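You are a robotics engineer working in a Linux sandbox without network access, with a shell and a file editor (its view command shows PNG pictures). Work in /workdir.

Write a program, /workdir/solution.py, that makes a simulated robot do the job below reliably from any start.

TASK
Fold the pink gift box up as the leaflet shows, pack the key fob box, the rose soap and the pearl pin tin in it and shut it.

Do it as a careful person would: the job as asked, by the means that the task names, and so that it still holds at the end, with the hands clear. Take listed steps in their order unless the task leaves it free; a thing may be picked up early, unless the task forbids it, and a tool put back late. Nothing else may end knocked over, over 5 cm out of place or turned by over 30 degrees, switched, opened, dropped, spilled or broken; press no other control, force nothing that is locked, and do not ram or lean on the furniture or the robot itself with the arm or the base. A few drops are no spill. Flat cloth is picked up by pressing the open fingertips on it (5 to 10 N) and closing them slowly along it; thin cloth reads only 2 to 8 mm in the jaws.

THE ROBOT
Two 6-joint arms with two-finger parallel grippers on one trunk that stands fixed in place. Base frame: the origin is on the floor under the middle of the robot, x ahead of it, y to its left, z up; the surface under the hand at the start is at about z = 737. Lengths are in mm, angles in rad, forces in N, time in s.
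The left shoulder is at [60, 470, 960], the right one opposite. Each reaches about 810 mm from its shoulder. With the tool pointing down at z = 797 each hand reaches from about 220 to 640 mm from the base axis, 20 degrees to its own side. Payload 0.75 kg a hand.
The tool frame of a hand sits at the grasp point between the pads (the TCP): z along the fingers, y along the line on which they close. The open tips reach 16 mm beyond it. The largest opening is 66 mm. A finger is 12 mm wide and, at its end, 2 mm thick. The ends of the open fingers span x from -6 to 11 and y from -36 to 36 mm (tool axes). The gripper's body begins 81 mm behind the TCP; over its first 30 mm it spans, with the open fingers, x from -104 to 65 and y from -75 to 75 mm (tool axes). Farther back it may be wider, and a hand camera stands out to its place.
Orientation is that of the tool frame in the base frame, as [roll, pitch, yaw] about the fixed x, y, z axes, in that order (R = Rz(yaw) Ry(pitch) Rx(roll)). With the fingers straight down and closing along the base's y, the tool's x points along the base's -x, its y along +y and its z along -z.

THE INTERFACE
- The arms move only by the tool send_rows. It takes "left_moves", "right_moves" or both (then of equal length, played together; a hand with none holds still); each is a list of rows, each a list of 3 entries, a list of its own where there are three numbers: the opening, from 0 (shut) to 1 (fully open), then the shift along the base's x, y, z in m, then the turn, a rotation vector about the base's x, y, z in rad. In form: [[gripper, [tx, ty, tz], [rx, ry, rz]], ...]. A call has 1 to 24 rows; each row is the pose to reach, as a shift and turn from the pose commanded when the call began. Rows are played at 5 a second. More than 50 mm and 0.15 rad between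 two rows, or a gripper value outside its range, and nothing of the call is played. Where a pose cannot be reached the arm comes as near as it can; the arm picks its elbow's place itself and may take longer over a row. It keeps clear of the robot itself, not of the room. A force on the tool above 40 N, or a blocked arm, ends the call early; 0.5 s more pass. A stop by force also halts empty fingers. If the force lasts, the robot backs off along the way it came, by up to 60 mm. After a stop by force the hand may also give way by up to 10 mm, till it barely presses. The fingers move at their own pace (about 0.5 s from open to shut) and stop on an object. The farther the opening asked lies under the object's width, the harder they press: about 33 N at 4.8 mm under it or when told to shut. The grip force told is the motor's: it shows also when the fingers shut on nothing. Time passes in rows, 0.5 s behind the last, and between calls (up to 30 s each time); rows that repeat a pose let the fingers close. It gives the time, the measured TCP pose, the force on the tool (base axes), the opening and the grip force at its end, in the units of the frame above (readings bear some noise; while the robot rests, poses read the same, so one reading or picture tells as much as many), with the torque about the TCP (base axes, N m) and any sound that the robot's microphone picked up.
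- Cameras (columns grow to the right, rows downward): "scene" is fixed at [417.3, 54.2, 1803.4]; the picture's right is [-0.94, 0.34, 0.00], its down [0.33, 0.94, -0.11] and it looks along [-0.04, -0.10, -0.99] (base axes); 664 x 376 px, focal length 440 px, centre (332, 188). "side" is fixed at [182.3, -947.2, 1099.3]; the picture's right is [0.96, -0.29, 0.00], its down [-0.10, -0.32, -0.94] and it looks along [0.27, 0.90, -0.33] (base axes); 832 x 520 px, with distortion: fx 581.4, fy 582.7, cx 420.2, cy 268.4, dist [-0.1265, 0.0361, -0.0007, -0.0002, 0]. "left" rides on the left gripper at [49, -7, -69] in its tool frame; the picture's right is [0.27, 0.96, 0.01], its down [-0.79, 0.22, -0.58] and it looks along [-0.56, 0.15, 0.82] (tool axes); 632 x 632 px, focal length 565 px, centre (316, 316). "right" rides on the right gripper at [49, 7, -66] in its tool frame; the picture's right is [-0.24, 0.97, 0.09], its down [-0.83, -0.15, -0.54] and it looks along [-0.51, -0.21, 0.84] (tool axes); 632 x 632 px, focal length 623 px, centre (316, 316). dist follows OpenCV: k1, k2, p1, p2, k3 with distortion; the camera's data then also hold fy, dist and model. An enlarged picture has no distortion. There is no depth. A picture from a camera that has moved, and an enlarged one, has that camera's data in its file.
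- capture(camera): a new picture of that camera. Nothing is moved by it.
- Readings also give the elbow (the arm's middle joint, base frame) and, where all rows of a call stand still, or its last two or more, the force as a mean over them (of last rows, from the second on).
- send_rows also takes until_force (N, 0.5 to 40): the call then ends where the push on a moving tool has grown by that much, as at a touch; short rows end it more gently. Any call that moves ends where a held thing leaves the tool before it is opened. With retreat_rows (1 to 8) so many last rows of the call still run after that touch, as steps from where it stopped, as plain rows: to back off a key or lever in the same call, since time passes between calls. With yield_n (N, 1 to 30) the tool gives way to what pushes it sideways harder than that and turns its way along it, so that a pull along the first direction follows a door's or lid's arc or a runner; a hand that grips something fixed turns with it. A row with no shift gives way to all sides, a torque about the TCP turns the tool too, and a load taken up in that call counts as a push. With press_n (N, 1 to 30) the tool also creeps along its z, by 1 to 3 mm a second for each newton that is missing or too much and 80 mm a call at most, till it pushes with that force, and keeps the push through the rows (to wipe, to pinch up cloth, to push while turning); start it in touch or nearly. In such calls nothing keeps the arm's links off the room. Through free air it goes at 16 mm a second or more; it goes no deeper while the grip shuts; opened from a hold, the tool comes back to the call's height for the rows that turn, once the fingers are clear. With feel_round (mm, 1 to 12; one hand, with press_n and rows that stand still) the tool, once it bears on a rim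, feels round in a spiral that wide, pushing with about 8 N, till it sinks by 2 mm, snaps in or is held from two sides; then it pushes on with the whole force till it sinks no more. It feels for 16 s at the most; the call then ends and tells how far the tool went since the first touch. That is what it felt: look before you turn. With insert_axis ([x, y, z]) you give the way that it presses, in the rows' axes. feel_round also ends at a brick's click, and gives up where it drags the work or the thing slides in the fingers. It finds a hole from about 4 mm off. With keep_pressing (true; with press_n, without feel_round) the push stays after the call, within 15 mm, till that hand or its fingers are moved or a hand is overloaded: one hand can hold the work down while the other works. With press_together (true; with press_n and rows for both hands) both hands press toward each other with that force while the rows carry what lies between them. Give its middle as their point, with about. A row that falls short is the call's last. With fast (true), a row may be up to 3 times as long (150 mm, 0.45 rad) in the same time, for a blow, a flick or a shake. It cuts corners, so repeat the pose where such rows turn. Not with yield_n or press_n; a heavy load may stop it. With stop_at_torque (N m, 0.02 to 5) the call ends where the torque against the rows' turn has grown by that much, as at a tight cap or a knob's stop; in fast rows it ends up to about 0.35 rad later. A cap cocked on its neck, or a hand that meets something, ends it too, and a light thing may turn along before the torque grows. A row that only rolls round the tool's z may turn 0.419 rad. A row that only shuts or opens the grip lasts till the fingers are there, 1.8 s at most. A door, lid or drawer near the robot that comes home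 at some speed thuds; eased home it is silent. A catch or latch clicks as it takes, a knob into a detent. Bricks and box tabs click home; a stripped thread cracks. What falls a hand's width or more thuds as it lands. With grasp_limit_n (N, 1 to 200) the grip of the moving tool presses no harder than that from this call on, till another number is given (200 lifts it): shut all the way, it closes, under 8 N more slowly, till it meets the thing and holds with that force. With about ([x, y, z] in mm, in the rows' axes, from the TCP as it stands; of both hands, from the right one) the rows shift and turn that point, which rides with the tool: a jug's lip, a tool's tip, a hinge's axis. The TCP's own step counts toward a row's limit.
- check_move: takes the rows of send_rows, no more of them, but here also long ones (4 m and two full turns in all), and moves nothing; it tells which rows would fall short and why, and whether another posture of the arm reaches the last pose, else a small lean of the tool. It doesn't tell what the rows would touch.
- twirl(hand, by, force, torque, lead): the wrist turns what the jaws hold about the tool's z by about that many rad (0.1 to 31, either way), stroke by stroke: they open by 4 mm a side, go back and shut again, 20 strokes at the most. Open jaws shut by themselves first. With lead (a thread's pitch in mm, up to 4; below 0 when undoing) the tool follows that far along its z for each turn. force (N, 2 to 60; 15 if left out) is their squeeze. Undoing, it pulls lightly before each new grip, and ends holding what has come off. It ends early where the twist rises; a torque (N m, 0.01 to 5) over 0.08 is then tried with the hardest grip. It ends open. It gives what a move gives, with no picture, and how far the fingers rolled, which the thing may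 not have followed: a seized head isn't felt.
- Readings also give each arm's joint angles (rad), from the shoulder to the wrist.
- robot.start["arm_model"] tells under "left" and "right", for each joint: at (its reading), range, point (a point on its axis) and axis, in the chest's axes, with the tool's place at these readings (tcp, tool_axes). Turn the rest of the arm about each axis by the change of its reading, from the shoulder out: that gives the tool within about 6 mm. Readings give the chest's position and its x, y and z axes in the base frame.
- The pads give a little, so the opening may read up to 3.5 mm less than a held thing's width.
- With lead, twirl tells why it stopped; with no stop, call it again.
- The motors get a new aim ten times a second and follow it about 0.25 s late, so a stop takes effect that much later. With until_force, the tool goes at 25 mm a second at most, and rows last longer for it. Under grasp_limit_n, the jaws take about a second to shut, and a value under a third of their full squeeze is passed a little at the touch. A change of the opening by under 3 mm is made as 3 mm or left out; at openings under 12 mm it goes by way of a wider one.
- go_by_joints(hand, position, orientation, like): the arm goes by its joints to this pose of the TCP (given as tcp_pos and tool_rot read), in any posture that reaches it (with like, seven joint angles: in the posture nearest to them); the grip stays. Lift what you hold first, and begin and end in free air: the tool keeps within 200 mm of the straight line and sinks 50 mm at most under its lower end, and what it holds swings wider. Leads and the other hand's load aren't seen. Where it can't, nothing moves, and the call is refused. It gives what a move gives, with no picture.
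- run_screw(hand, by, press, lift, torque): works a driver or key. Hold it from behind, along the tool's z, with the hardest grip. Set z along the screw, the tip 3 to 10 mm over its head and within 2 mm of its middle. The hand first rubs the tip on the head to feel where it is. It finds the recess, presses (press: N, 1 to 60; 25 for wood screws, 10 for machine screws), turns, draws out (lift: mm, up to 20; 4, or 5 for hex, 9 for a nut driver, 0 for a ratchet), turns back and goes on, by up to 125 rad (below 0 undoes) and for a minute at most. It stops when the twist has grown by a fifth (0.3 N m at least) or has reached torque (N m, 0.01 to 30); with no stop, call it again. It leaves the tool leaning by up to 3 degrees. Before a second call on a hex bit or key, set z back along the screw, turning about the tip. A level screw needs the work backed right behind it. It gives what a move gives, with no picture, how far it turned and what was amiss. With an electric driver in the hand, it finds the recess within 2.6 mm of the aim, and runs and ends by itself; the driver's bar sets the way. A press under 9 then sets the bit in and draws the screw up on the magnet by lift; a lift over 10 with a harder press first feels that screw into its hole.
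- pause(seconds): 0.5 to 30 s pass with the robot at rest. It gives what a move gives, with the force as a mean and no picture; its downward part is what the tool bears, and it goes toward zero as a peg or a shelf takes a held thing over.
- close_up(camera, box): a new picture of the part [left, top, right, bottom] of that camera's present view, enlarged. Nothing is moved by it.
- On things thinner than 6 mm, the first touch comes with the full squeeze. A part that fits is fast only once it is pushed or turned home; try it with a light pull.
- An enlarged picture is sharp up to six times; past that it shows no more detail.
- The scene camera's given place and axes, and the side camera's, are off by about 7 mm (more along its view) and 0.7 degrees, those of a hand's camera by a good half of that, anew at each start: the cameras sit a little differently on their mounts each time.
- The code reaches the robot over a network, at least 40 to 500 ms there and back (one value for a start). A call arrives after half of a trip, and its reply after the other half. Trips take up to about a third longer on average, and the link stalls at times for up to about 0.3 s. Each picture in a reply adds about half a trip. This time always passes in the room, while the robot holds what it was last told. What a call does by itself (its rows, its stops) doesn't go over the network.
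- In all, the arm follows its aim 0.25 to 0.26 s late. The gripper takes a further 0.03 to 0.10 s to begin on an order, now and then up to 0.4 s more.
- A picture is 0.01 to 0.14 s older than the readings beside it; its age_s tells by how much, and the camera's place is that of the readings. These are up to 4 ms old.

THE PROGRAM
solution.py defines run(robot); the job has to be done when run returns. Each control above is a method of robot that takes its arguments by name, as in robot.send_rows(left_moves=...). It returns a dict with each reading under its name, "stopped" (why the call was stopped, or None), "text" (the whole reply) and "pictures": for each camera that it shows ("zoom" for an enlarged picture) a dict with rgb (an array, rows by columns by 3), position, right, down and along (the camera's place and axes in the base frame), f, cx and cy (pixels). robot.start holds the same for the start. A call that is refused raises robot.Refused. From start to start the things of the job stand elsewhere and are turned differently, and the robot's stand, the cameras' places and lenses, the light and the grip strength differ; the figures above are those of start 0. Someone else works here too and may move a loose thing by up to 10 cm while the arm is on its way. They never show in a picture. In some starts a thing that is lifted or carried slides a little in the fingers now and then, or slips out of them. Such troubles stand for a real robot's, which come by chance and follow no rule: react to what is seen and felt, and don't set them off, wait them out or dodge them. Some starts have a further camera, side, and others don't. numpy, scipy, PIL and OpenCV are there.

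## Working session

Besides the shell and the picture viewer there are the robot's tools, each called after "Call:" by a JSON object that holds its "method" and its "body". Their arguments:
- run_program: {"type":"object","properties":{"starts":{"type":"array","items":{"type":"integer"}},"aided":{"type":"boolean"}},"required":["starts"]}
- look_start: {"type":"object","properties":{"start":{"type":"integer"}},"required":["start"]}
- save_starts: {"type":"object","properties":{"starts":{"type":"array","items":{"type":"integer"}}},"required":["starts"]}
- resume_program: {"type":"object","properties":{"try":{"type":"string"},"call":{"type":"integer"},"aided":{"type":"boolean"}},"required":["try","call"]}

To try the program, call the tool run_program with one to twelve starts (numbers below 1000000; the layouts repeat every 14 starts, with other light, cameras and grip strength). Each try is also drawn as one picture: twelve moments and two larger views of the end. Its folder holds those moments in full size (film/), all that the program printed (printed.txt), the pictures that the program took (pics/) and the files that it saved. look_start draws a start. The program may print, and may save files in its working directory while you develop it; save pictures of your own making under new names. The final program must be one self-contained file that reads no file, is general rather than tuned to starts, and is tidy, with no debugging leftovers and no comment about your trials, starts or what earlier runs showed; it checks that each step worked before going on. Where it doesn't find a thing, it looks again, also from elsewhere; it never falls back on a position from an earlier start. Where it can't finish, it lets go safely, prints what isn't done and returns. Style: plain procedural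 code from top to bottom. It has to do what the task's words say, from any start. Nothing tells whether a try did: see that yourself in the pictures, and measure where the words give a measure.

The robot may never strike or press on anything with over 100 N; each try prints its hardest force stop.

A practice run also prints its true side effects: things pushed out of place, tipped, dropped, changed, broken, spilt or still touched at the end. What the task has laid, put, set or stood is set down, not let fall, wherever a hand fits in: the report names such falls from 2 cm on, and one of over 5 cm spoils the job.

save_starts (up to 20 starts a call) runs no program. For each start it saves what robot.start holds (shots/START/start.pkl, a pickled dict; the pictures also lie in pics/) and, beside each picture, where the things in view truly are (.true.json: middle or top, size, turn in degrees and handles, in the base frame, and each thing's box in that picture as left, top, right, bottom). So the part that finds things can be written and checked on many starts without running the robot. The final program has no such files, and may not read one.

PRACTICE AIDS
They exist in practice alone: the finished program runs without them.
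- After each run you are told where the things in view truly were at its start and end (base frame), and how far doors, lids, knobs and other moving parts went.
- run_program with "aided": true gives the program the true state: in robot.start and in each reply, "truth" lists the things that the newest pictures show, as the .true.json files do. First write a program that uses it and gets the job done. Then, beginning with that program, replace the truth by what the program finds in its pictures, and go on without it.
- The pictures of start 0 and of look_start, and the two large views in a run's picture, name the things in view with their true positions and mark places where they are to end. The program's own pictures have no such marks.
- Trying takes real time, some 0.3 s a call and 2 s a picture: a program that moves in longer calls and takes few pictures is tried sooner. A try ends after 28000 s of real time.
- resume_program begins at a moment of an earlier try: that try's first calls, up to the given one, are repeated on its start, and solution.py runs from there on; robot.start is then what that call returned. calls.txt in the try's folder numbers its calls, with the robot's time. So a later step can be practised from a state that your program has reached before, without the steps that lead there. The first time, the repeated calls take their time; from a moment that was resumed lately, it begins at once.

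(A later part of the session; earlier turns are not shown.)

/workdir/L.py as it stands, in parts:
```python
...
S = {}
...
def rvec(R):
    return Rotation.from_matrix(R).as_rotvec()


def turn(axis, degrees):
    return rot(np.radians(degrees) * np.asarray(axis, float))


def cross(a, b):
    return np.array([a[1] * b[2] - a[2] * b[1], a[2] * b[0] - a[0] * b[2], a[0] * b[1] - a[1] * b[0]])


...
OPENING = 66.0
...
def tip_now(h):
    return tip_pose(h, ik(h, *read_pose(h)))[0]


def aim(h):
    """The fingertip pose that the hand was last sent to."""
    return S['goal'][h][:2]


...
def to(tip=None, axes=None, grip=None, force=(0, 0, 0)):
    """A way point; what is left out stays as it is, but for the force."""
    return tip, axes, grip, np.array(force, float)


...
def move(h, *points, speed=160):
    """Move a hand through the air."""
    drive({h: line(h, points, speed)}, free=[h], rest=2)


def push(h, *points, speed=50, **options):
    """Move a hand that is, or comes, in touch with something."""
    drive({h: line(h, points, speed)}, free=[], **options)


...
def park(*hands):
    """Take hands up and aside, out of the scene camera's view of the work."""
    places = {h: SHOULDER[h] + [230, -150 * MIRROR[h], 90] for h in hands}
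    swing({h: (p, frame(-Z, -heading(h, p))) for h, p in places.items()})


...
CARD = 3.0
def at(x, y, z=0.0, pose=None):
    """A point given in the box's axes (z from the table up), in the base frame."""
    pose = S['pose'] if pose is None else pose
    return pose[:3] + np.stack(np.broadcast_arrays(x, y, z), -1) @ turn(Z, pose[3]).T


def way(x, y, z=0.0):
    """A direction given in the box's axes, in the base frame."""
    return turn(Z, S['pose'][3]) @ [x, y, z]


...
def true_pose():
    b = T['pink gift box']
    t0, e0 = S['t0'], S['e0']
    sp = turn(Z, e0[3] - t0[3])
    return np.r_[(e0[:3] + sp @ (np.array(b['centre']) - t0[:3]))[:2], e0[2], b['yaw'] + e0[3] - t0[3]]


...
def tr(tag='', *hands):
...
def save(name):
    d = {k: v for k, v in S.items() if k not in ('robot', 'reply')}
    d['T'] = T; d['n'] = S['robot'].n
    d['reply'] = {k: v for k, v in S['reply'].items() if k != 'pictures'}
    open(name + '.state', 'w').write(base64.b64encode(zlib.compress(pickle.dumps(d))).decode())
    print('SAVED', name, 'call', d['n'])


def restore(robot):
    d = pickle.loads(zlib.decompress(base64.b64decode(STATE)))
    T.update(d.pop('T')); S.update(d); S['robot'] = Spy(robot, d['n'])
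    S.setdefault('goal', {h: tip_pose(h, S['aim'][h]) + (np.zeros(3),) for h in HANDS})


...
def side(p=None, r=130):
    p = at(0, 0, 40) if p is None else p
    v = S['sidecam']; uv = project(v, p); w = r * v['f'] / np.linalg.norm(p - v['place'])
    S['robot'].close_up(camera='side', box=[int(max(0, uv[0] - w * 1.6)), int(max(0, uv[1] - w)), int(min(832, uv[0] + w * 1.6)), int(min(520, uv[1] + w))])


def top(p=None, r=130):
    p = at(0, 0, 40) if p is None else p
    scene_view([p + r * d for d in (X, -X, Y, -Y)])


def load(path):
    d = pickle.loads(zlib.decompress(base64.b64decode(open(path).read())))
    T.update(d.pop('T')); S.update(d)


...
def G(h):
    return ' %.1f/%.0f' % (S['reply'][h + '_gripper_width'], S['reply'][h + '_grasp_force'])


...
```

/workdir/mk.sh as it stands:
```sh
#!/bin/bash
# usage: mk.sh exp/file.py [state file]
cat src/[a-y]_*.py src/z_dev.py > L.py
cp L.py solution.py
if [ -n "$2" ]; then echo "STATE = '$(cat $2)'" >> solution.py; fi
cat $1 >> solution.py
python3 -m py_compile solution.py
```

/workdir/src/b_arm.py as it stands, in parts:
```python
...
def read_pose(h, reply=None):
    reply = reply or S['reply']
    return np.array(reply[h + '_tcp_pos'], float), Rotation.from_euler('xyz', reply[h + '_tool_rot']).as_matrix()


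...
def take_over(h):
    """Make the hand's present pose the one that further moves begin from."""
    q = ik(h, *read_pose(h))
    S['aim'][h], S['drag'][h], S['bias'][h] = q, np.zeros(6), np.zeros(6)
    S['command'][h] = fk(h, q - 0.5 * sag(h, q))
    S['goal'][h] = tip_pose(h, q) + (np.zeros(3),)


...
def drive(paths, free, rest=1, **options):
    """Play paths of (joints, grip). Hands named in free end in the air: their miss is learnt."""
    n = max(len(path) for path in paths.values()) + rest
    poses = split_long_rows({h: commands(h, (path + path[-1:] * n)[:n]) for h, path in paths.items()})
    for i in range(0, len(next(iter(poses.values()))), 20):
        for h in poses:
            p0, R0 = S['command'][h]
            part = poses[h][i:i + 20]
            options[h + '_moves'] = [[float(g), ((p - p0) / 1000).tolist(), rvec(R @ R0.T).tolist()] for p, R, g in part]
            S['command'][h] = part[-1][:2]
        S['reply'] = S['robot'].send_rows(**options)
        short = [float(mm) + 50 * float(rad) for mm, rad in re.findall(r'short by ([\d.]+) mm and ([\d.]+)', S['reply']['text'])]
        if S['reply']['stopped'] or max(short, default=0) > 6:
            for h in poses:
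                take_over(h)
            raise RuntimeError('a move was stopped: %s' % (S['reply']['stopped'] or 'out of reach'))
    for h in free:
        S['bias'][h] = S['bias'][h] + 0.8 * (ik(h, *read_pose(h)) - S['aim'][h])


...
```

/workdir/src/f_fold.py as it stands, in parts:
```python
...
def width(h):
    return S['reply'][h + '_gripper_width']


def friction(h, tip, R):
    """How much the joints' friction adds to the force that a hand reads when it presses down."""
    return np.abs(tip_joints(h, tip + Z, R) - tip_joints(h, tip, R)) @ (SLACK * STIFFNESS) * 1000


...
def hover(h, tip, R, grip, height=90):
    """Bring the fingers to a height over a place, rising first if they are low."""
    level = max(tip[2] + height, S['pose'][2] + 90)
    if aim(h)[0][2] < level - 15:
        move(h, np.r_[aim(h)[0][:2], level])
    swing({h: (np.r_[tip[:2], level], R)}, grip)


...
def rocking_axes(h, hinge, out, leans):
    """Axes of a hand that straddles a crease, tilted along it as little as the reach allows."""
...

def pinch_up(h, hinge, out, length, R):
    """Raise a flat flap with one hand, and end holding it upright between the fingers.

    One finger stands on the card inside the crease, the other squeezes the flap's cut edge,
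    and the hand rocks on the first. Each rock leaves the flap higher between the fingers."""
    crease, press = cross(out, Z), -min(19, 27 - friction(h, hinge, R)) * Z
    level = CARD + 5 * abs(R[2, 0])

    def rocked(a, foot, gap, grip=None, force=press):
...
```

Call:
{"method": "resume_program", "body": {"try": "027_start4", "call": 41, "aided": true}}

```text
start 4: the program crashed; ended at 369 s after 102 calls; force stops 0; side effects: none; picture: runs/030_start4/film.png
truly, at the start (base frame, mm): pink gift box middle [395.0, -13.0, 735.0], turned -179.0 degrees; key fob box middle [404.0, 385.0, 743.0], turned 174.0 degrees; pink gift box inside top [395.0, -15.0, 737.0], turned -179.0 degrees; rose soap middle [523.0, 276.0, 743.0], turned -164.0 degrees; pearl pin tin middle [251.0, 241.0, 743.0], turned 58.0 degrees; pink gift box right side middle [282.0, -16.0, 735.0], turned to -0.0 degrees (shut 90.0, open 0.0); pink gift box front wall middle [393.0, 95.0, 735.0], turned to -0.0 degrees (shut 90.0, open 0.0); pink gift box right front ear middle [280.0, 92.0, 735.0], turned to -0.0 degrees (shut 90.0, open 0.0); pink gift box wall top middle [392.0, 125.0, 735.0], turned to -0.0 degrees (shut 90.0, open 0.0); pink gift box back wall middle [397.0, -121.0, 735.0], turned to -0.0 degrees (shut 90.0, open 0.0); pink gift box inner wall middle [391.0, 154.0, 735.0], turned to -0.0 degrees (shut 90.0, open 0.0); pink gift box right back ear middle [284.0, -123.0, 735.0], turned to 0.0 degrees (shut 90.0, open 0.0); pink gift box left side middle [508.0, -11.0, 735.0], turned to -0.0 degrees (shut 90.0, open 0.0); pink gift box left front ear middle [506.0, 97.0, 735.0], turned to -0.0 degrees (shut 90.0, open 0.0); pink gift box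 left back ear middle [510.0, -118.0, 735.0], turned to 0.0 degrees (shut 90.0, open 0.0); pink gift box lid middle [399.0, -224.0, 735.0], turned to 0.0 degrees (shut 90.0, open 0.0)
truly, at the end (base frame, mm): pink gift box middle [381.0, -41.0, 735.0], turned 176.0 degrees; key fob box middle [404.0, 385.0, 743.0], turned 174.0 degrees; pink gift box inside top [380.0, -43.0, 737.0], turned 176.0 degrees; rose soap middle [523.0, 276.0, 743.0], turned -164.0 degrees; pearl pin tin middle [251.0, 241.0, 743.0], turned 58.0 degrees; pink gift box left side middle [493.0, -50.0, 738.0], turned to 6.4 degrees (shut 90.0, open 0.0); pink gift box left front ear middle [501.0, 58.0, 738.0], turned to -0.0 degrees (shut 90.0, open 0.0); pink gift box front wall middle [389.0, 67.0, 735.0], turned to 0.0 degrees (shut 90.0, open 0.0); pink gift box left back ear middle [485.0, -157.0, 738.0], turned to 0.0 degrees (shut 90.0, open 0.0); pink gift box wall top middle [391.0, 97.0, 735.0], turned to -0.1 degrees (shut 90.0, open 0.0); box leaflet middle [728.0, 18.0, 866.0], turned -88.0 degrees; pink gift box inner wall middle [393.0, 126.0, 735.0], turned to 0.1 degrees (shut 90.0, open 0.0); pink gift box back wall middle [372.0, -149.0, 735.0], turned to -0.0 degrees (shut 90.0, open 0.0); pink gift box right side middle [268.0, -33.0, 739.0], turned to 8.8 degrees (shut 90.0, open 0.0); pink gift box right front ear middle [276.0, 75.0, 739.0], turned to 0.1 degrees (shut 90.0, open 0.0); pink gift box left lid wing middle [467.0, -263.0, 735.0], turned to 0.0 degrees (shut 90.0, open 0.0)
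truly, parts that move: pink gift box right side turns from 90 (shut) to 0 (open) degrees: -0 at the start, -0 to 25.2 on the way, 8.8 at the end; pink gift box front wall turns from 90 (shut) to 0 (open) degrees: -0 at the start, -0 to 0.1 on the way, 0 at the end; pink gift box right front ear turns from 90 (shut) to 0 (open) degrees: -0 at the start, -0 to 0.1 on the way, 0.1 at the end; pink gift box wall top turns from 90 (shut) to 0 (open) degrees: -0 at the start, -0.1 to -0 on the way, -0.1 at the end; pink gift box back wall turns from 90 (shut) to 0 (open) degrees: -0 at the start, -0 to 0.1 on the way, -0 at the end; pink gift box inner wall turns from 90 (shut) to 0 (open) degrees: -0 at the start, -0 to 0.1 on the way, 0.1 at the end; pink gift box right back ear turns from 90 (shut) to 0 (open) degrees: 0 at the start, 0 to 0 on the way, 0 at the end; pink gift box left side turns from 90 (shut) to 0 (open) degrees: -0 at the start, -0 to 22.3 on the way, 6.4 at the end
1 13.4 Fz 25 | 60.5/12 20.3 Fz 28 box [-1. -0.]
r 86 40 lean -2.0 sq 11 pr 21 tilt -5 fr 8: Fz 30 60.8/9 | 60.2/8 13.0 Fz 26 | 59.8/8 22.0 Fz 28 box [0. 0.]
r 86 40 lean -2.0 sq 17 pr 21 tilt -5 fr 8: Fz 28 60.5/16 | 58.2/15 14.9 Fz 27 | 57.8/16 23.4 Fz 26 box [-3. -0.]
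r 86 40 lean -2.0 sq 9 pr 21 tilt -5 fr 8: Fz 24 62.0/6 | 61.5/8 16.6 Fz 25 | 61.0/6 25.2 Fz 27 box [0. 0.]
   [137] left hand out of reach, approached as far as the arm can: row 2 (row 2: joint 2 at its end (1 is at the shoulder); short by 6.0 mm and 0.0 rad)
[('left_moves', [(1.0, [4.2, -2.3, 0.0], [-0.015, -0.01, -0.001]), (1.0, [4.2, -2.3, -5.0], [-0.015, -0.01, -0.001]), (1.0, [-2.3, 5.2, -20.6], [0.02, 0.017, -0.005])])] [-0.546, -0.271, 0.0, 1.831, -0.023, 1.567, 0.08]
   [142] left hand out of reach, approached as far as the arm can: row 6 (row 6: joint 2 at its end (1 is at the shoulder); short by 6.0 mm and 0.0 rad)
[('left_moves', [(1.0, [0.0, 0.0, 0.0], [0.0, -0.0, -0.0]), (1.0, [1.3, -0.4, 1.9], [0.01, 0.004, -0.001]), (1.0, [3.5, -2.7, 10.3], [0.01, 0.004, -0.001])])] [-0.546, -0.271, 0.0, 1.831, -0.023, 1.567, 0.08]
l -86 -60 lean -3.0 sq 14 pr 21 tilt 20 fr 7: Fz 2 50.2/2 | 49.8/0 6.4 Fz -3 | 49.8/0 6.4 Fz -5 box [3. 0.]
   [143] left hand out of reach, approached as far as the arm can: row 5 (row 5: joint 2 at its end (1 is at the shoulder); short by 2.0 mm and 0.105 rad)
[('left_moves', [(1.0, [-1.3, 0.3, -3.4], [0.005, -0.031, -0.108]), (1.0, [-1.4, 0.7, -2.8], [0.008, -0.069, -0.211]), (1.0, [-1.5, 1.2, -2.2], [0.011, -0.108, -0.315])])] [-0.546, -0.271, 0.0, 1.831, -0.023, 1.567, 0.08]
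Traceback (most recent call last):
  File "solution.py", line 742, in run
    trial(h, x, y, lean0, sq, pr)
    ~~~~~^^^^^^^^^^^^^^^^^^^^^^^^
  File "solution.py", line 715, in trial
    hover(h, tip, axes, 1)
    ~~~~~^^^^^^^^^^^^^^^^^
  File "solution.py", line 528, in hover
    swing({h: (np.r_[tip[:2], level], R)}, grip)
    ~~~~~^^^^^^^^^^^^^^^^^^^^^^^^^^^^^^^^^^^^^^^
  File "solution.py", line 219, in swing
    drive(paths, free=list(goals), rest=3)
    ~~~~~^^^^^^^^^^^^^^^^^^^^^^^^^^^^^^^^^
  File "solution.py", line 176, in drive
    raise RuntimeError('a move was stopped: %s' % (S['reply']['stopped'] or 'out of reach'))
RuntimeError: a move was stopped: out of reach
```

```bash
cd /workdir && head -14 runs/030_start4/printed.txt | cut -c1-200; python3 -c "
import pickle
d=pickle.load(open('shots/4/start.pkl','rb'))
for j in d['arm_model']['left']['joints'] if 'joints' in d['arm_model']['left'] else d['arm_model']['left'].items(): print(j)
"
```

```text
r -86 60 lean -3.0 sq 14 pr 21 tilt -10 fr 7: Fz 24 59.8/12 | 59.5/11 8.0 Fz 16 | 59.0/11 16.0 Fz 16 box [-0.  1.]
r -86 60 lean -2.0 sq 14 pr 21 tilt -10 fr 7: Fz 26 59.5/12 | 59.2/11 9.1 Fz 16 | 58.8/12 17.1 Fz 19 box [2. 3.]
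r -86 60 lean -1.0 sq 14 pr 21 tilt -10 fr 7: Fz 28 60.5/13 | 60.0/12 10.0 Fz 18 | 59.8/10 16.7 Fz 18 box [5. 3.]
r -86 60 lean -2.0 sq 11 pr 21 tilt -5 fr 7: Fz 28 60.2/9 | 60.0/10 10.7 Fz 17 | 59.5/8 18.7 Fz 17 box [4. 3.]
r -86 60 lean -2.0 sq 17 pr 21 tilt -5 fr 7: Fz 27 60.2/15 | 59.8/13 12.3 Fz 15 | 52.5/8 18.3 Fz 15 box [8. 2.]
r -86 60 lean -2.0 sq 9 pr 21 tilt -5 fr 7: Fz 31 63.0/9 | 62.5/7 13.4 Fz 15 | 61.8/5 22.3 Fz 16 box [1. 0.]
   [90] right hand out of reach, approached as far as the arm can: row 6 (row 6: the arm would meet the robot's body; short by 5.0 mm and 0.017 rad)
[('right_moves', [(1.0, [0.8, 1.0, -5.7], [-0.0, 0.002, -0.002]), (1.0, [1.4, 2.5, -9.8], [0.003, 0.0, -0.001]), (1.0, [-2.2, -4.7, -16.2], [-0.022, 0.013, -0.002])])] [1.105, 0.613, 0.0, 1.78, -0.024
r 86 40 lean -3.0 sq 14 pr 21 tilt -5 fr 8: Fz 24 58.8/12 | 58.5/12 8.7 Fz 25 | 58.0/13 17.1 Fz 27 box [ 0. -2.]
r 86 40 lean -2.0 sq 14 pr 21 tilt -5 fr 8: Fz 24 62.8/12 | 62.5/13 11.8 Fz 25 | 61.8/11 20.1 Fz 27 box [0. 0.]
r 86 40 lean -1.0 sq 14 pr 21 tilt -5 fr 8: Fz 27 61.5/13 | 61.0/11 13.4 Fz 25 | 60.5/12 20.3 Fz 28 box [-1. -0.]
r 86 40 lean -2.0 sq 11 pr 21 tilt -5 fr 8: Fz 30 60.8/9 | 60.2/8 13.0 Fz 26 | 59.8/8 22.0 Fz 28 box [0. 0.]
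r 86 40 lean -2.0 sq 17 pr 21 tilt -5 fr 8: Fz 28 60.5/16 | 58.2/15 14.9 Fz 27 | 57.8/16 23.4 Fz 26 box [-3. -0.]
r 86 40 lean -2.0 sq 9 pr 21 tilt -5 fr 8: Fz 24 62.0/6 | 61.5/8 16.6 Fz 25 | 61.0/6 25.2 Fz 27 box [0. 0.]
('at', [0.40998, 0.08238, 0.0, 1.63206, 0.00035, 1.44234, 0.40701])
('range', [[-3.05433, 3.05433], [-1.81514, 1.22173], [0.0, 0.0], [0.03491, 3.10669], [-3.05433, 3.05433], [-1.8326, 2.19911], [-3.05433, 3.05433]])
('point', [[60.0, 470.0, -48.0], [60.0, 470.0, 0.0], [60.0, 470.0, 0.0], [137.1, 436.5, 294.1], [318.6, 357.6, 265.5], [409.4, 318.2, 251.1], [407.9, 318.8, 146.4]])
('axis', [[0.0, 0.0, -1.0], [0.3986, 0.9171, 0.0], [0.0, 0.0, 0.0], [0.3986, 0.9171, 0.0], [-0.9077, 0.3944, 0.1432], [0.3985, 0.9172, -0.0003], [0.0141, -0.0058, 0.9999]])
('slides', [False, False, False, False, False, False, False])
('tcp', [406.6, 319.3, 51.4])
('tool_axes', [[-0.9999, 0.0021, 0.0133], [0.0022, 1.0, 0.0057], [-0.0133, 0.0058, -0.9999]])
```

```bash
cd /workdir && python3 - <<'EOF'
s=open('src/f_fold.py').read()
i=s.index('def pinch_up')
s=s[:i]+'''def fold_side(h, hinge, out, R):
    """Raise a side wall with one hand and crease it well past upright.

    One finger stands on the floor of the box, the other squeezes the wall's cut edge, and the
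    hand rocks on the first. Each rock leaves the wall higher, till the fingers shut on its faces."""
    crease, press = cross(out, Z), -min(20, 28 - friction(h, hinge, R)) * Z
    foot = hinge - 9 * out + (CARD + 5 * abs(R[2, 0])) * Z

    def rocked(a, gap, grip=None, force=press):
        return to(foot + turn(crease, a) @ out * gap / 2, turn(crease, a) @ R, grip, force)
    tip, axes = rocked(-2, OPENING)[:2]
    hover(h, tip, axes, 1)
    move(h, tip + 25 * Z)
    move(h, tip + 10 * Z)
    push(h, tip, to(force=press))
    for stroke in range(6):
        push(h, to(grip=0.7 if stroke == 0 else 0.35, force=press), rest=5, grasp_limit_n=13)
        tr('shut' + G(h), h)  # DEV
        foot = foot + out * ((tip_now(h) - foot) @ out - width(h) / 2)
        for part in np.array_split(np.linspace(0, 44, 21), 3):
            push(h, *[rocked(a, width(h)) for a in part], grasp_limit_n=12.5 + part[-1] / 100)
            tr('rock' + G(h), h)  # DEV
        if width(h) < 30:
            break
        push(h, rocked(44, width(h), force=press / 3), rocked(44, OPENING, 1, press / 3),
             *[rocked(a, OPENING, force=press / 3) for a in np.linspace(44, -2, 13)], rocked(-2, OPENING))
        tr('back' + G(h), h)  # DEV
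    push(h, rocked(44, 12, 0, press / 3), rest=4, grasp_limit_n=200)
    tr('pinch' + G(h), h)  # DEV
    side()  # DEV
    push(h, rocked(44, 12, force=0 * Z), *[rocked(a, 12, force=0 * Z) for a in np.linspace(44, 0, 8)])
    tr('upright' + G(h), h)  # DEV
    push(h, to(grip=0.7), to(), to(), aim(h)[0] + 75 * Z, speed=120)
'''
open('src/f_fold.py','w').write(s)
EOF
cat > exp/e16.py <<'EOF'
def run(robot):
    restore(robot)
    top(r=300)
    for h, x, y in (('right', -86.5, 55), ('right', 86.5, 20)):
        out = way(np.sign(x), 0)
        R = rocking_axes(h, at(x, y), out, (-3, 20, 45))
        print('FLAP', x, y, 'tilt', np.degrees(np.arcsin(R[2, 0])).round())
        fold_side(h, at(x, y), out, R)
        top(r=300); tr('done'); S['pose'] = true_pose()
    park('right'); top(r=300); side(); tr('end'); save('sides')
EOF
./mk.sh exp/e16.py runs/027_start4/slid.state
```

```text
(no output)
```

Call:
{"method": "resume_program", "body": {"try": "027_start4", "call": 41, "aided": true}}

```text
start 4: the program crashed; ended at 185 s after 26 calls; force stops 0; side effects: order box is still touched; order box left side is still touched; picture: runs/031_start4/film.png
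truly, at the start (base frame, mm): pink gift box middle [395.0, -13.0, 735.0], turned -179.0 degrees; key fob box middle [404.0, 385.0, 743.0], turned 174.0 degrees; pink gift box inside top [395.0, -15.0, 737.0], turned -179.0 degrees; rose soap middle [523.0, 276.0, 743.0], turned -164.0 degrees; pearl pin tin middle [251.0, 241.0, 743.0], turned 58.0 degrees; pink gift box right side middle [282.0, -16.0, 735.0], turned to -0.0 degrees (shut 90.0, open 0.0); pink gift box front wall middle [393.0, 95.0, 735.0], turned to -0.0 degrees (shut 90.0, open 0.0); pink gift box right front ear middle [280.0, 92.0, 735.0], turned to -0.0 degrees (shut 90.0, open 0.0); pink gift box wall top middle [392.0, 125.0, 735.0], turned to -0.0 degrees (shut 90.0, open 0.0); pink gift box back wall middle [397.0, -121.0, 735.0], turned to -0.0 degrees (shut 90.0, open 0.0); pink gift box inner wall middle [391.0, 154.0, 735.0], turned to -0.0 degrees (shut 90.0, open 0.0); pink gift box right back ear middle [284.0, -123.0, 735.0], turned to 0.0 degrees (shut 90.0, open 0.0); pink gift box left side middle [508.0, -11.0, 735.0], turned to -0.0 degrees (shut 90.0, open 0.0); pink gift box left front ear middle [506.0, 97.0, 735.0], turned to -0.0 degrees (shut 90.0, open 0.0); pink gift box left back ear middle [510.0, -118.0, 735.0], turned to 0.0 degrees (shut 90.0, open 0.0); pink gift box lid middle [399.0, -224.0, 735.0], turned to 0.0 degrees (shut 90.0, open 0.0)
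truly, at the end (base frame, mm): pink gift box middle [405.0, -31.0, 735.0], turned 179.0 degrees; key fob box middle [404.0, 385.0, 743.0], turned 174.0 degrees; pink gift box inside top [405.0, -32.0, 737.0], turned 179.0 degrees; rose soap middle [523.0, 276.0, 743.0], turned -164.0 degrees; pearl pin tin middle [251.0, 241.0, 743.0], turned 58.0 degrees; pink gift box left side middle [504.0, -33.0, 759.0], turned to 64.4 degrees (shut 90.0, open 0.0); pink gift box left back ear middle [501.0, -140.0, 759.0], turned to 0.0 degrees (shut 90.0, open 0.0); pink gift box back wall middle [403.0, -139.0, 735.0], turned to 0.2 degrees (shut 90.0, open 0.0); pink gift box left front ear middle [506.0, 75.0, 759.0], turned to 0.0 degrees (shut 90.0, open 0.0); pink gift box left lid wing middle [504.0, -247.0, 735.0], turned to 0.0 degrees (shut 90.0, open 0.0); pink gift box lid middle [401.0, -242.0, 735.0], turned to -0.2 degrees (shut 90.0, open 0.0); pink gift box front wall middle [408.0, 78.0, 735.0], turned to 0.1 degrees (shut 90.0, open 0.0); pink gift box wall top middle [408.0, 107.0, 735.0], turned to -0.1 degrees (shut 90.0, open 0.0); pink gift box right back ear middle [290.0, -136.0, 735.0], turned to 0.0 degrees (shut 90.0, open 0.0); pink gift box right side middle [292.0, -29.0, 735.0], turned to 0.0 degrees (shut 90.0, open 0.0); pink gift box inner wall middle [409.0, 137.0, 735.0], turned to 0.1 degrees (shut 90.0, open 0.0)
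truly, parts that move: pink gift box right side turns from 90 (shut) to 0 (open) degrees: -0 at the start, -0 to -0 on the way, 0 at the end; pink gift box front wall turns from 90 (shut) to 0 (open) degrees: -0 at the start, -0 to 0.1 on the way, 0.1 at the end; pink gift box right front ear turns from 90 (shut) to 0 (open) degrees: -0 at the start, -0 to -0 on the way, -0 at the end; pink gift box wall top turns from 90 (shut) to 0 (open) degrees: -0 at the start, -0.1 to -0 on the way, -0.1 at the end; pink gift box back wall turns from 90 (shut) to 0 (open) degrees: -0 at the start, -0 to 0.3 on the way, 0.2 at the end; pink gift box inner wall turns from 90 (shut) to 0 (open) degrees: -0 at the start, -0 to 0.1 on the way, 0.1 at the end; pink gift box right back ear turns from 90 (shut) to 0 (open) degrees: 0 at the start, 0 to 0 on the way, 0 at the end; pink gift box left side turns from 90 (shut) to 0 (open) degrees: -0 at the start, -0 to 68.2 on the way, 64.4 at the end
 r [-96.7  61.5  14.9] e[ 8.3  6.5 -3.8] F[-2. -3. 18.]
[51] rock 43.8/0 Ls=5.2 box[-0.  2.] -1 t0 | r [-92.7  60.7  19.8] e[1.3 5.7 0.3] F[ 4.  7. 30.]
[53] back 66.0/0 Ls=5.2 box[ 1. -1.] -1 t0 | r [-110.2   58.4    3. ] e[0.6 3.4 0.3] F[-0. -0. 24.]
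[54] shut 59.2/11 Ls=5.1 box[-1. -0.] -1 t0 | r [-109.4   58.7    2.7] e[ 1.3  3.7 -0. ] F[ 4.  2. 26.]
[55] rock 58.2/12 Ls=21.8 box[0. 0.] -2 t0 | r [-106.    60.6   10.5] e[ 2.7  5.6 -0.1] F[-8. -7. 16.]
[56] rock 50.0/12 Ls=33.8 box[4. 2.] -3 t0 | r [-102.5   64.5   16.5] e[ 2.9  9.5 -1.2] F[-5. -3. 17.]
[57] rock 50.0/12 Ls=48.9 box[4. 2.] -3 t0 | r [-98.6  63.4  21.9] e[-0.8  8.4  0.7] F[ 5.  8. 33.]
[59] back 65.8/0 Ls=21.4 box[ 4. -1.] -2 t0 | r [-113.    58.4    3. ] e[-0.2  3.4  0.3] F[ 2.  1. 25.]
[60] shut 46.0/10 Ls=21.7 box[-1. -1.] -2 t0 | r [-109.7   58.1    2.4] e[ 3.1  3.1 -0.3] F[-3. -2. 32.]
[61] rock 45.2/12 Ls=37.8 box[0. 0.] -2 t0 | r [-106.4   59.5    9.5] e[2.7 4.5 0.4] F[-8. -5. 16.]
[62] rock 44.8/10 Ls=53.6 box[1. 1.] -2 t0 | r [-102.8   59.8   15.4] e[3.8 4.8 0.7] F[-7. -7. 15.]
[63] rock 44.0/11 Ls=68.2 box[1. 1.] -2 t0 | r [-99.3  57.8  19.9] e[3.5 2.8 0.5] F[ 6.  6. 32.]
[65] back 65.5/0 Ls=34.1 box[ 0. -1.] -1 t0 | r [-117.    54.9    3. ] e[ 2.7 -0.1  0.3] F[-7. -5. 26.]
[66] shut 27.8/10 Ls=51.6 box[-7. -1.] -1 t0 | r [-106.4   54.3    2.5] e[13.3 -0.7 -0.2] F[ 5.  2. 38.]
   [67] stopped in row 4 (right hand): the held thing left the tool; the commanded pose is now the measured one
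Traceback (most recent call last):
  File "solution.py", line 712, in run
    fold_side(h, at(x, y), out, R)
    ~~~~~~~~~^^^^^^^^^^^^^^^^^^^^^
  File "solution.py", line 578, in fold_side
    push(h, *[rocked(a, width(h)) for a in part], grasp_limit_n=12.5 + part[-1] / 100)
    ~~~~^^^^^^^^^^^^^^^^^^^^^^^^^^^^^^^^^^^^^^^^^^^^^^^^^^^^^^^^^^^^^^^^^^^^^^^^^^^^^^
  File "solution.py", line 208, in push
    drive({h: line(h, points, speed)}, free=[], **options)
    ~~~~~^^^^^^^^^^^^^^^^^^^^^^^^^^^^^^^^^^^^^^^^^^^^^^^^^
  File "solution.py", line 176, in drive
    raise RuntimeError('a move was stopped: %s' % (S['reply']['stopped'] or 'out of reach'))
RuntimeError: a move was stopped: stopped in row 4 (right hand): the held thing left the tool; the commanded pose is now the measured one
```

```bash
cd /workdir && cat $(ls -d runs/* | tail -1)/printed.txt | cut -c1-170
```

```text
FLAP -86.5 55 tilt -10.0
[48] shut 63.0/11  box[-2. -1.] -0 t0 | r [-109.3   56.8    2.8] e[1.2 1.8 0.1] F[-3. -3. 31.]
[49] rock 62.0/10 Ls=16.8 box[-0.  1.] -1 t0 | r [-104.4   60.1   10.8] e[ 4.   5.1 -0.2] F[-9. -8. 15.]
[50] rock 45.0/0 Ls=5.2 box[1. 2.] -1 t0 | r [-96.7  61.5  14.9] e[ 8.3  6.5 -3.8] F[-2. -3. 18.]
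[51] rock 43.8/0 Ls=5.2 box[-0.  2.] -1 t0 | r [-92.7  60.7  19.8] e[1.3 5.7 0.3] F[ 4.  7. 30.]
[53] back 66.0/0 Ls=5.2 box[ 1. -1.] -1 t0 | r [-110.2   58.4    3. ] e[0.6 3.4 0.3] F[-0. -0. 24.]
[54] shut 59.2/11 Ls=5.1 box[-1. -0.] -1 t0 | r [-109.4   58.7    2.7] e[ 1.3  3.7 -0. ] F[ 4.  2. 26.]
[55] rock 58.2/12 Ls=21.8 box[0. 0.] -2 t0 | r [-106.    60.6   10.5] e[ 2.7  5.6 -0.1] F[-8. -7. 16.]
[56] rock 50.0/12 Ls=33.8 box[4. 2.] -3 t0 | r [-102.5   64.5   16.5] e[ 2.9  9.5 -1.2] F[-5. -3. 17.]
[57] rock 50.0/12 Ls=48.9 box[4. 2.] -3 t0 | r [-98.6  63.4  21.9] e[-0.8  8.4  0.7] F[ 5.  8. 33.]
[59] back 65.8/0 Ls=21.4 box[ 4. -1.] -2 t0 | r [-113.    58.4    3. ] e[-0.2  3.4  0.3] F[ 2.  1. 25.]
[60] shut 46.0/10 Ls=21.7 box[-1. -1.] -2 t0 | r [-109.7   58.1    2.4] e[ 3.1  3.1 -0.3] F[-3. -2. 32.]
[61] rock 45.2/12 Ls=37.8 box[0. 0.] -2 t0 | r [-106.4   59.5    9.5] e[2.7 4.5 0.4] F[-8. -5. 16.]
[62] rock 44.8/10 Ls=53.6 box[1. 1.] -2 t0 | r [-102.8   59.8   15.4] e[3.8 4.8 0.7] F[-7. -7. 15.]
[63] rock 44.0/11 Ls=68.2 box[1. 1.] -2 t0 | r [-99.3  57.8  19.9] e[3.5 2.8 0.5] F[ 6.  6. 32.]
[65] back 65.5/0 Ls=34.1 box[ 0. -1.] -1 t0 | r [-117.    54.9    3. ] e[ 2.7 -0.1  0.3] F[-7. -5. 26.]
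[66] shut 27.8/10 Ls=51.6 box[-7. -1.] -1 t0 | r [-106.4   54.3    2.5] e[13.3 -0.7 -0.2] F[ 5.  2. 38.]
   [67] stopped in row 4 (right hand): the held thing left the tool; the commanded pose is now the measured one
Traceback (most recent call last):
  File "solution.py", line 712, in run
    fold_side(h, at(x, y), out, R)
    ~~~~~~~~~^^^^^^^^^^^^^^^^^^^^^
  File "solution.py", line 578, in fold_side
    push(h, *[rocked(a, width(h)) for a in part], grasp_limit_n=12.5 + part[-1] / 100)
    ~~~~^^^^^^^^^^^^^^^^^^^^^^^^^^^^^^^^^^^^^^^^^^^^^^^^^^^^^^^^^^^^^^^^^^^^^^^^^^^^^^
  File "solution.py", line 208, in push
    drive({h: line(h, points, speed)}, free=[], **options)
    ~~~~~^^^^^^^^^^^^^^^^^^^^^^^^^^^^^^^^^^^^^^^^^^^^^^^^^
  File "solution.py", line 176, in drive
    raise RuntimeError('a move was stopped: %s' % (S['reply']['stopped'] or 'out of reach'))
RuntimeError: a move was stopped: stopped in row 4 (right hand): the held thing left the tool; the commanded pose is now the measured one
```

```bash
cd /workdir && python3 - <<'EOF'
s=open('src/f_fold.py').read()
i=s.index('    for stroke in range(6):')
s=s[:i]+'''    good = 0
    for stroke in range(7):
        if good < 2:
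            push(h, to(grip=(0.7, 0.55)[good], force=press), rest=5, grasp_limit_n=13.5)
        else:
            push(h, *[rocked(-2, gap + 6, gap / OPENING, press) for gap in np.linspace(55, 0, 9)], rest=3, grasp_limit_n=25)
        tr('shut' + G(h), h)  # DEV
        foot = foot + out * ((tip_now(h) - foot) @ out - width(h) / 2)
        if width(h) < 12:
            press = -3 * Z
        for part in np.array_split(np.linspace(0, 44, 21), 3):
            push(h, *[rocked(a, width(h), force=press) for a in part], grasp_limit_n=13 + part[-1] / 100 if good < 2 else 200)
            tr('rock' + G(h), h)  # DEV
        if width(h) < 12:
            break
        if width(h) > S['grip'][h] * OPENING + 2:
            good, press = good + 1, (-15, -8)[good > 0] * Z
        push(h, rocked(44, width(h), force=-5 * Z), rocked(44, OPENING, 1, -5 * Z),
             *[rocked(a, OPENING, force=-5 * Z) for a in np.linspace(44, -2, 13)], rocked(-2, OPENING, force=press))
        tr('back' + G(h), h)  # DEV
    side()  # DEV
    push(h, *[rocked(a, 3, force=0 * Z) for a in np.linspace(44, -5, 9)])
    tr('upright' + G(h), h)  # DEV
    push(h, to(grip=0.7), to(), to(), aim(h)[0] + 75 * Z, speed=120)
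'''
open('src/f_fold.py','w').write(s)

s=open('src/b_arm.py').read()
i=s.index("    for i in range(0, len(next(iter(poses.values()))), 20):"); j=s.index("    for h in free:")
s=s[:i]+'''    done = 0
    while done < len(next(iter(poses.values()))):
        for h in poses:
            p0, R0 = S['command'][h]
            part = poses[h][done:done + 20]
            options[h + '_moves'] = [[float(g), ((p - p0) / 1000).tolist(), rvec(R @ R0.T).tolist()] for p, R, g in part]
            S['command'][h] = part[-1][:2]
        S['reply'] = S['robot'].send_rows(**options)
        stopped = S['reply']['stopped'] or ''
        short = [float(mm) + 50 * float(rad) for mm, rad in re.findall(r'short by ([\\d.]+) mm and ([\\d.]+)', S['reply']['text'])]
        if 'left the tool' in stopped:
            S['command'].update({h: read_pose(h) for h in poses})
            done += int(re.search(r'row (\\d+)', stopped + 'row 20')[1])
        elif stopped or max(short, default=0) > 6:
            for h in poses:
                take_over(h)
            raise RuntimeError('a move was stopped: %s' % (stopped or 'out of reach'))
        else:
            done += 20
'''+s[j:]
open('src/b_arm.py','w').write(s)
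EOF
./mk.sh exp/e16.py runs/027_start4/slid.state
cat > last.sh <<'EOF'
#!/bin/bash
cat $(ls -d runs/* | tail -1)/printed.txt | cut -c1-${1:-190}
EOF
chmod +x last.sh
```

```text
(no output)
```

Call:
{"method": "resume_program", "body": {"try": "027_start4", "call": 41, "aided": true}}

```text
start 4: the program ran to its end; ended at 373 s after 91 calls; force stops 0; side effects: none; picture: runs/032_start4/film.png
truly, at the start (base frame, mm): pink gift box middle [395.0, -13.0, 735.0], turned -179.0 degrees; key fob box middle [404.0, 385.0, 743.0], turned 174.0 degrees; pink gift box inside top [395.0, -15.0, 737.0], turned -179.0 degrees; rose soap middle [523.0, 276.0, 743.0], turned -164.0 degrees; pearl pin tin middle [251.0, 241.0, 743.0], turned 58.0 degrees; pink gift box right side middle [282.0, -16.0, 735.0], turned to -0.0 degrees (shut 90.0, open 0.0); pink gift box front wall middle [393.0, 95.0, 735.0], turned to -0.0 degrees (shut 90.0, open 0.0); pink gift box right front ear middle [280.0, 92.0, 735.0], turned to -0.0 degrees (shut 90.0, open 0.0); pink gift box wall top middle [392.0, 125.0, 735.0], turned to -0.0 degrees (shut 90.0, open 0.0); pink gift box back wall middle [397.0, -121.0, 735.0], turned to -0.0 degrees (shut 90.0, open 0.0); pink gift box inner wall middle [391.0, 154.0, 735.0], turned to -0.0 degrees (shut 90.0, open 0.0); pink gift box right back ear middle [284.0, -123.0, 735.0], turned to 0.0 degrees (shut 90.0, open 0.0); pink gift box left side middle [508.0, -11.0, 735.0], turned to -0.0 degrees (shut 90.0, open 0.0); pink gift box left front ear middle [506.0, 97.0, 735.0], turned to -0.0 degrees (shut 90.0, open 0.0); pink gift box left back ear middle [510.0, -118.0, 735.0], turned to 0.0 degrees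 (shut 90.0, open 0.0); pink gift box lid middle [399.0, -224.0, 735.0], turned to 0.0 degrees (shut 90.0, open 0.0)
truly, at the end (base frame, mm): pink gift box middle [420.0, -18.0, 735.0], turned 180.0 degrees; key fob box middle [404.0, 385.0, 743.0], turned 174.0 degrees; pink gift box inside top [420.0, -20.0, 737.0], turned 180.0 degrees; rose soap middle [523.0, 276.0, 743.0], turned -164.0 degrees; pearl pin tin middle [251.0, 241.0, 743.0], turned 58.0 degrees; grey plug middle [339.0, -504.0, 740.0], turned 1.0 degrees
truly, parts that move: pink gift box right side turns from 90 (shut) to 0 (open) degrees: -0 at the start, -0 to 89.3 on the way, 49.4 at the end; pink gift box front wall turns from 90 (shut) to 0 (open) degrees: -0 at the start, -0 to 0.3 on the way, 0.3 at the end; pink gift box right front ear turns from 90 (shut) to 0 (open) degrees: -0 at the start, -0 to 0.3 on the way, 0.3 at the end; pink gift box wall top turns from 90 (shut) to 0 (open) degrees: -0 at the start, -0.1 to -0 on the way, -0.1 at the end; pink gift box back wall turns from 90 (shut) to 0 (open) degrees: -0 at the start, -0 to 1 on the way, 0 at the end; pink gift box inner wall turns from 90 (shut) to 0 (open) degrees: -0 at the start, -0 to 0.1 on the way, 0.1 at the end; pink gift box right back ear turns from 90 (shut) to 0 (open) degrees: 0 at the start, 0 to 1.3 on the way, 1.1 at the end; pink gift box left side turns from 90 (shut) to 0 (open) degrees: -0 at the start, -0 to 120.2 on the way, 66.3 at the end
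. -1. 14.]
[106] rock 35.2/0 Ls=66.7 Rs=56.7 Rbe=1.1 box[ 5. -2.] -1 t0 | r [108.5  18.9   9. ] e[-2.2 -1.1  0.6] F[ 6.  8. 19.]
[107] rock 34.8/0 Ls=66.6 Rs=72.2 Rbe=1.1 box[ 3. -4.] -1 t0 | r [104.3  16.9  13.3] e[-4.  -3.1  0.6] F[ 8. 10. 22.]
[108] rock 34.0/0 Ls=66.6 Rs=87.4 Rbe=1.1 box[ 2. -5.] -2 t0 | r [99.1 15.2 16.8] e[-6.3 -4.8  0.4] F[ 8. 10. 24.]
[109] back 65.8/0 Ls=66.6 Rs=46.3 Rbe=1.1 box[ 0. -4.] -1 t0 | r [120.9  17.7   4.3] e[-5.  -2.3  1.1] F[-3. -4. 14.]
[110] shut 36.8/2 Ls=66.5 Rs=45.8 Rbe=1.1 box[13. -5.] 0 t0 | r [118.5  19.5   4.3] e[-7.4 -0.5  1.1] F[-2. -3. 14.]
[111] rock 35.2/0 Ls=66.5 Rs=56.8 Rbe=1.1 box[12. -6.] 0 t0 | r [115.8  18.5   8.9] e[-2.2 -1.5  0.4] F[ 8. 10. 21.]
[112] rock 34.8/0 Ls=66.5 Rs=72.2 Rbe=1.1 box[11. -7.] -1 t0 | r [111.7  16.5  13.2] e[-3.9 -3.5  0.5] F[ 7.  9. 22.]
[113] rock 34.2/0 Ls=66.5 Rs=87.3 Rbe=1.1 box[ 9. -8.] -1 t0 | r [106.6  14.8  16.9] e[-6.  -5.2  0.5] F[ 7.  9. 23.]
[114] back 65.2/0 Ls=66.5 Rs=47.9 Rbe=1.1 box[ 8. -7.] -1 t0 | r [127.2  17.7   3.8] e[-5.8 -2.3  0.7] F[-4. -4. 14.]
[115] shut 36.5/2 Ls=66.5 Rs=47.3 Rbe=1.1 box[20. -8.] 1 t0 | r [124.9  19.3   4.2] e[-8.1 -0.7  1.1] F[-3. -2. 14.]
[116] rock 35.0/0 Ls=66.5 Rs=57.7 Rbe=1.1 box[20. -8.] 0 t0 | r [122.7  19.    9.2] e[-1.7 -1.   0.8] F[ 7.  9. 20.]
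[117] rock 34.5/0 Ls=66.4 Rs=72.8 Rbe=1.1 box[18. -9.] 0 t0 | r [118.2  16.7  13.2] e[-3.9 -3.3  0.5] F[ 7. 10. 22.]
[118] rock 33.8/0 Ls=66.4 Rs=88.3 Rbe=1.1 box[ 17. -10.] 0 t0 | r [112.9  14.8  16.8] e[-6.2 -5.2  0.5] F[ 8. 11. 24.]
[119] back 65.5/0 Ls=66.4 Rs=48.7 Rbe=1.1 box[ 15. -10.] 0 t0 | r [134.3  17.7   4.1] e[-5.4 -2.3  1. ] F[-3. -5. 13.]
[120] shut 36.2/2 Ls=66.4 Rs=48.3 Rbe=1.1 box[ 28. -11.] 1 t0 | r [131.7  19.3   4.3] e[-7.9 -0.7  1.2] F[-3. -2. 13.]
[121] rock 34.8/0 Ls=66.4 Rs=58.6 Rbe=1.1 box[ 27. -11.] 1 t0 | r [129.3  18.8   9.2] e[-1.9 -1.2  0.8] F[ 6. 10. 20.]
[122] rock 34.2/0 Ls=66.4 Rs=73.7 Rbe=1.1 box[ 26. -12.] 1 t0 | r [125.2  16.6  13.2] e[-3.7 -3.4  0.5] F[ 7. 10. 23.]
[123] rock 33.5/0 Ls=66.4 Rs=89.3 Rbe=1.1 box[ 25. -13.] 1 t0 | r [120.4  15.2  16.9] e[-5.6 -4.8  0.7] F[ 8. 10. 24.]
[124] back 65.5/0 Ls=66.4 Rs=49.6 Rbe=1.1 box[ 23. -13.] 1 t0 | r [142.4  17.8   4.2] e[-4.2 -2.2  1.1] F[-3. -5. 12.]
[126] upright 66.0/0 Ls=66.3 Rs=49.4 Rbe=1.1 box[ -5. -21.] 0 t0 | r [109.1  11.9   8.5] e[-6.  -8.1  4.3] F[-3. -5. -4.]
[128] done Ls=66.3 Rs=49.4 Rbe=1.1 box[ -5. -21.] 0 t0
[132] end Ls~66.3 Rs~49.4 Rbe~1.1 box[0. 0.] 0 t0
SAVED sides call 132
```

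```bash
cd /workdir && ./last.sh | head -22
```

```text
FLAP -86.5 55 tilt -10.0
[48] shut 61.8/12  box[-1. -0.] 0 t0 | r [-109.7   55.8    2.9] e[0.8 0.8 0.2] F[-5. -5. 29.]
[49] rock 60.0/12 Ls=16.4 box[1. 1.] -1 t0 | r [-105.3   59.2   10.8] e[ 3.6  4.2 -0.1] F[-6. -5. 18.]
[50] rock 45.5/0 Ls=1.4 box[1. 2.] -1 t0 | r [-96.9  59.8  15.1] e[ 8.3  4.8 -3.2] F[ 0. -1. 17.]
[51] rock 44.2/0 Ls=1.4 box[1. 2.] -1 t0 | r [-92.5  58.7  19.7] e[2.7 3.7 0.1] F[ 7.  7. 32.]
[53] back 65.5/0 Ls=1.4 box[ 0. -1.] -1 t0 | r [-111.2   56.6    3. ] e[0.6 1.6 0.3] F[-3. -5. 22.]
[54] shut 59.2/12 Ls=1.4 box[-1. -0.] -1 t0 | r [-110.    56.8    2.9] e[1.8 1.8 0.2] F[ 3.  2. 25.]
[55] rock 46.0/0 Ls=1.7 box[1. 1.] -1 t0 | r [-101.8   59.8    8.8] e[ 7.4  4.8 -1.8] F[ 1. -0. 19.]
[56] rock 45.0/0 Ls=1.7 box[2. 2.] -2 t0 | r [-97.   60.7  15.2] e[3.5 5.7 0.3] F[-3. -5. 18.]
[57] rock 44.0/0 Ls=1.7 box[1. 2.] -1 t0 | r [-93.7  58.8  19.8] e[2.8 3.8 0.3] F[ 8.  8. 34.]
[59] back 65.5/0 Ls=1.7 box[0. 0.] -1 t0 | r [-113.    55.8    2.9] e[0.3 0.8 0.2] F[-3. -3. 26.]
[60] shut 57.0/12 Ls=1.7 box[-2.  0.] -1 t0 | r [-111.5   56.1    2.8] e[1.8 1.1 0.1] F[ 3.  2. 26.]
[61] rock 56.0/12 Ls=17.3 box[-0.  2.] -2 t0 | r [-107.4   58.9   10.2] e[ 3.4  3.9 -0.1] F[-7. -4. 15.]
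[62] rock 46.0/0 Ls=3.7 box[-0.  2.] -2 t0 | r [-101.    59.5   15.2] e[ 6.6  4.5 -2. ] F[-4. -6. 14.]
[63] rock 45.0/0 Ls=3.7 box[-0.  2.] -2 t0 | r [-96.9  58.5  20.1] e[2.7 3.5 0.3] F[ 8.  8. 33.]
[65] back 65.2/0 Ls=3.7 box[-2.  0.] -2 t0 | r [-115.6   56.2    3.1] e[0.4 1.2 0.4] F[-9. -9. 27.]
[66] shut 55.5/11 Ls=3.6 box[-4.  1.] -2 t0 | r [-113.6   56.4    2.9] e[2.4 1.4 0.2] F[ 4.  3. 25.]
[67] rock 53.5/11 Ls=18.9 box[-2.  2.] -2 t0 | r [-110.1   59.5   10.1] e[ 2.8  4.5 -0.1] F[-7. -7. 17.]
[68] rock 50.2/15 Ls=33.4 box[-0.  3.] -3 t0 | r [-106.    61.4   16.5] e[ 3.4  6.4 -0.2] F[-4. -5. 18.]
[69] rock 50.0/15 Ls=48.6 box[-1.  3.] -3 t0 | r [-102.6   59.8   22. ] e[1.4 4.8 0.6] F[ 7.  7. 33.]
[70] back 65.8/0 Ls=21.2 box[-2.  1.] -2 t0 | r [-118.4   56.     2.9] e[0.5 1.  0.2] F[-1. -2. 19.]
[71] shut 46.0/12 Ls=21.3 box[-6.  2.] -2 t0 | r [-114.8   55.9    3. ] e[4.  0.9 0.3] F[ 6.  4. 22.]
```

```bash
cd /workdir && ./last.sh | sed -n 23,52p
```

```text
[72] rock 45.2/13 Ls=37.6 box[-5.  3.] -2 t0 | r [-111.9   57.2    9.7] e[2.3 2.2 0.6] F[-7. -7. 12.]
[73] rock 45.0/11 Ls=53.1 box[-4.  4.] -2 t0 | r [-108.2   57.8   16. ] e[3.5 2.8 1.3] F[-3. -4. 13.]
[74] rock 44.0/12 Ls=68.1 box[-5.  4.] -2 t0 | r [-104.7   55.3   20.3] e[3.3 0.3 0.8] F[ 6.  5. 25.]
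[75] back 66.0/0 Ls=32.4 box[-5.  3.] -1 t0 | r [-123.4   53.5    3. ] e[ 1.4 -1.5  0.3] F[-5. -6. 14.]
[76] shut 2.0/33 Ls=87.3 box[-10.   7.] 0 t0 | r [-96.4  57.5   4.4] e[-1.5  2.5  0.7] F[-3. -3.  6.]
[77] rock 2.0/33 Ls=99.5 box[-10.   7.] 0 t0 | r [-95.9  57.1   5.1] e[0.4 2.1 1. ] F[-3. -3.  4.]
[78] rock 2.5/33 Ls=110.9 box[-10.   7.] 0 t1 | r [-95.3  56.1   6.4] e[1.  1.1 2.1] F[-4. -4.  5.]
[79] rock 7.5/33 Ls=119.9 Rbe=1.3 bw=1.0 box[-9.  6.] 1 t1 | r [-95.7  53.4   8.4] e[ 0.6 -1.6  3.7] F[-1. -1. 13.]
[81] upright 1.8/33 Ls=85.3 Rbe=1.2 box[-15.   8.] -0 t1 | r [-102.3   57.2    6.9] e[-5.4  2.2  3.2] F[7. 4. 5.]
[83] done Ls=67.3 Rbe=1.2 box[-15.   8.] -0 t0
FLAP 86.5 20 tilt -15.0
[88] shut 63.0/10 Ls=67.2 Rbe=1.2 box[1. 1.] 0 t0 | r [109.  20.   4.] e[-1.4  0.   0.9] F[-1. -2. 23.]
[89] rock 62.0/13 Ls=67.2 Rs=18.7 Rbe=1.1 box[1. 1.] 0 t0 | r [107.   19.9  12. ] e[-1.2 -0.1  0.5] F[ 7.  8. 26.]
[90] rock 54.8/10 Ls=67.2 Rs=32.4 Rbe=1.1 box[-1.  0.] 0 t0 | r [104.9  18.1  18.4] e[ 0.2 -1.9 -0.7] F[ 9. 10. 27.]
[91] rock 43.0/0 Ls=67.1 Rs=11.6 Rbe=1.1 box[-3.  0.] -1 t0 | r [98.1 14.7 20.2] e[ 0.8 -5.3 -3.1] F[ 7.  6. 28.]
[93] back 66.0/0 Ls=67.0 Rs=11.6 Rbe=1.1 box[-10.   1.] -1 t0 | r [110.5  17.6   3.9] e[ 0.  -2.4  0.8] F[-3. -4. 22.]
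[94] shut 50.2/13 Ls=67.0 Rs=11.3 Rbe=1.1 box[-7.  2.] -1 t0 | r [107.2  19.7   3.6] e[-3.3 -0.3  0.5] F[-4. -5. 23.]
[95] rock 49.8/11 Ls=67.0 Rs=26.4 Rbe=1.1 box[-7.  2.] -1 t0 | r [105.4  20.   10.6] e[-1.2  0.   0.6] F[ 6.  8. 26.]
[96] rock 49.2/10 Ls=67.0 Rs=41.5 Rbe=1.1 box[-7.  2.] -1 t0 | r [101.9  19.1  16.5] e[-2.1 -0.9  0.3] F[ 9. 13. 30.]
[97] rock 48.8/12 Ls=67.0 Rs=56.6 Rbe=1.1 box[-8.  1.] -2 t0 | r [95.7 17.4 22. ] e[-4.2 -2.6  0.6] F[ 9. 12. 31.]
[98] back 66.0/0 Ls=67.0 Rs=26.2 Rbe=1.1 box[-9.  2.] -2 t0 | r [112.1  19.2   3.8] e[-3.  -0.8  0.7] F[-3. -5. 17.]
[99] shut 43.5/12 Ls=66.9 Rs=27.1 Rbe=1.1 box[-3.  3.] -2 t0 | r [107.4  21.8   4.2] e[-7.7  1.8  1.1] F[-5. -3. 17.]
   [100] stopped in row 7 (right hand): the held thing left the tool; the commanded pose is now the measured one
[101] rock 36.8/0 Ls=66.8 Rs=54.6 Rbe=1.1 box[-3.  2.] -2 t0 | r [101.2  20.1   9. ] e[-5.6  0.1 -0.2] F[ 6. 10. 19.]
[102] rock 35.8/0 Ls=66.8 Rs=70.5 Rbe=1.1 box[-6.  0.] -2 t0 | r [96.3 17.  13.8] e[-5.5 -3.   0.7] F[ 8. 10. 21.]
[103] rock 35.0/0 Ls=66.8 Rs=86.3 Rbe=1.1 box[-6. -1.] -2 t0 | r [91.4 15.1 17.1] e[-7.1 -4.9  0.4] F[ 9. 11. 25.]
[104] back 65.5/0 Ls=66.7 Rs=43.7 Rbe=1.1 box[-8. -1.] -2 t0 | r [112.9  17.8   3.9] e[-5.7 -2.2  0.7] F[-4. -4. 14.]
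[105] shut 36.5/2 Ls=66.7 Rs=43.1 Rbe=1.1 box[ 5. -2.] -1 t0 | r [111.2  19.9   4.2] e[-7.5 -0.1  1. ] F[-2. -1. 14.]
[106] rock 35.2/0 Ls=66.7 Rs=56.7 Rbe=1.1 box[ 5. -2.] -1 t0 | r [108.5  18.9   9. ] e[-2.2 -1.1  0.6] F[ 6.  8. 19.]
[107] rock 34.8/0 Ls=66.6 Rs=72.2 Rbe=1.1 box[ 3. -4.] -1 t0 | r [104.3  16.9  13.3] e[-4.  -3.1  0.6] F[ 8. 10. 22.]
```

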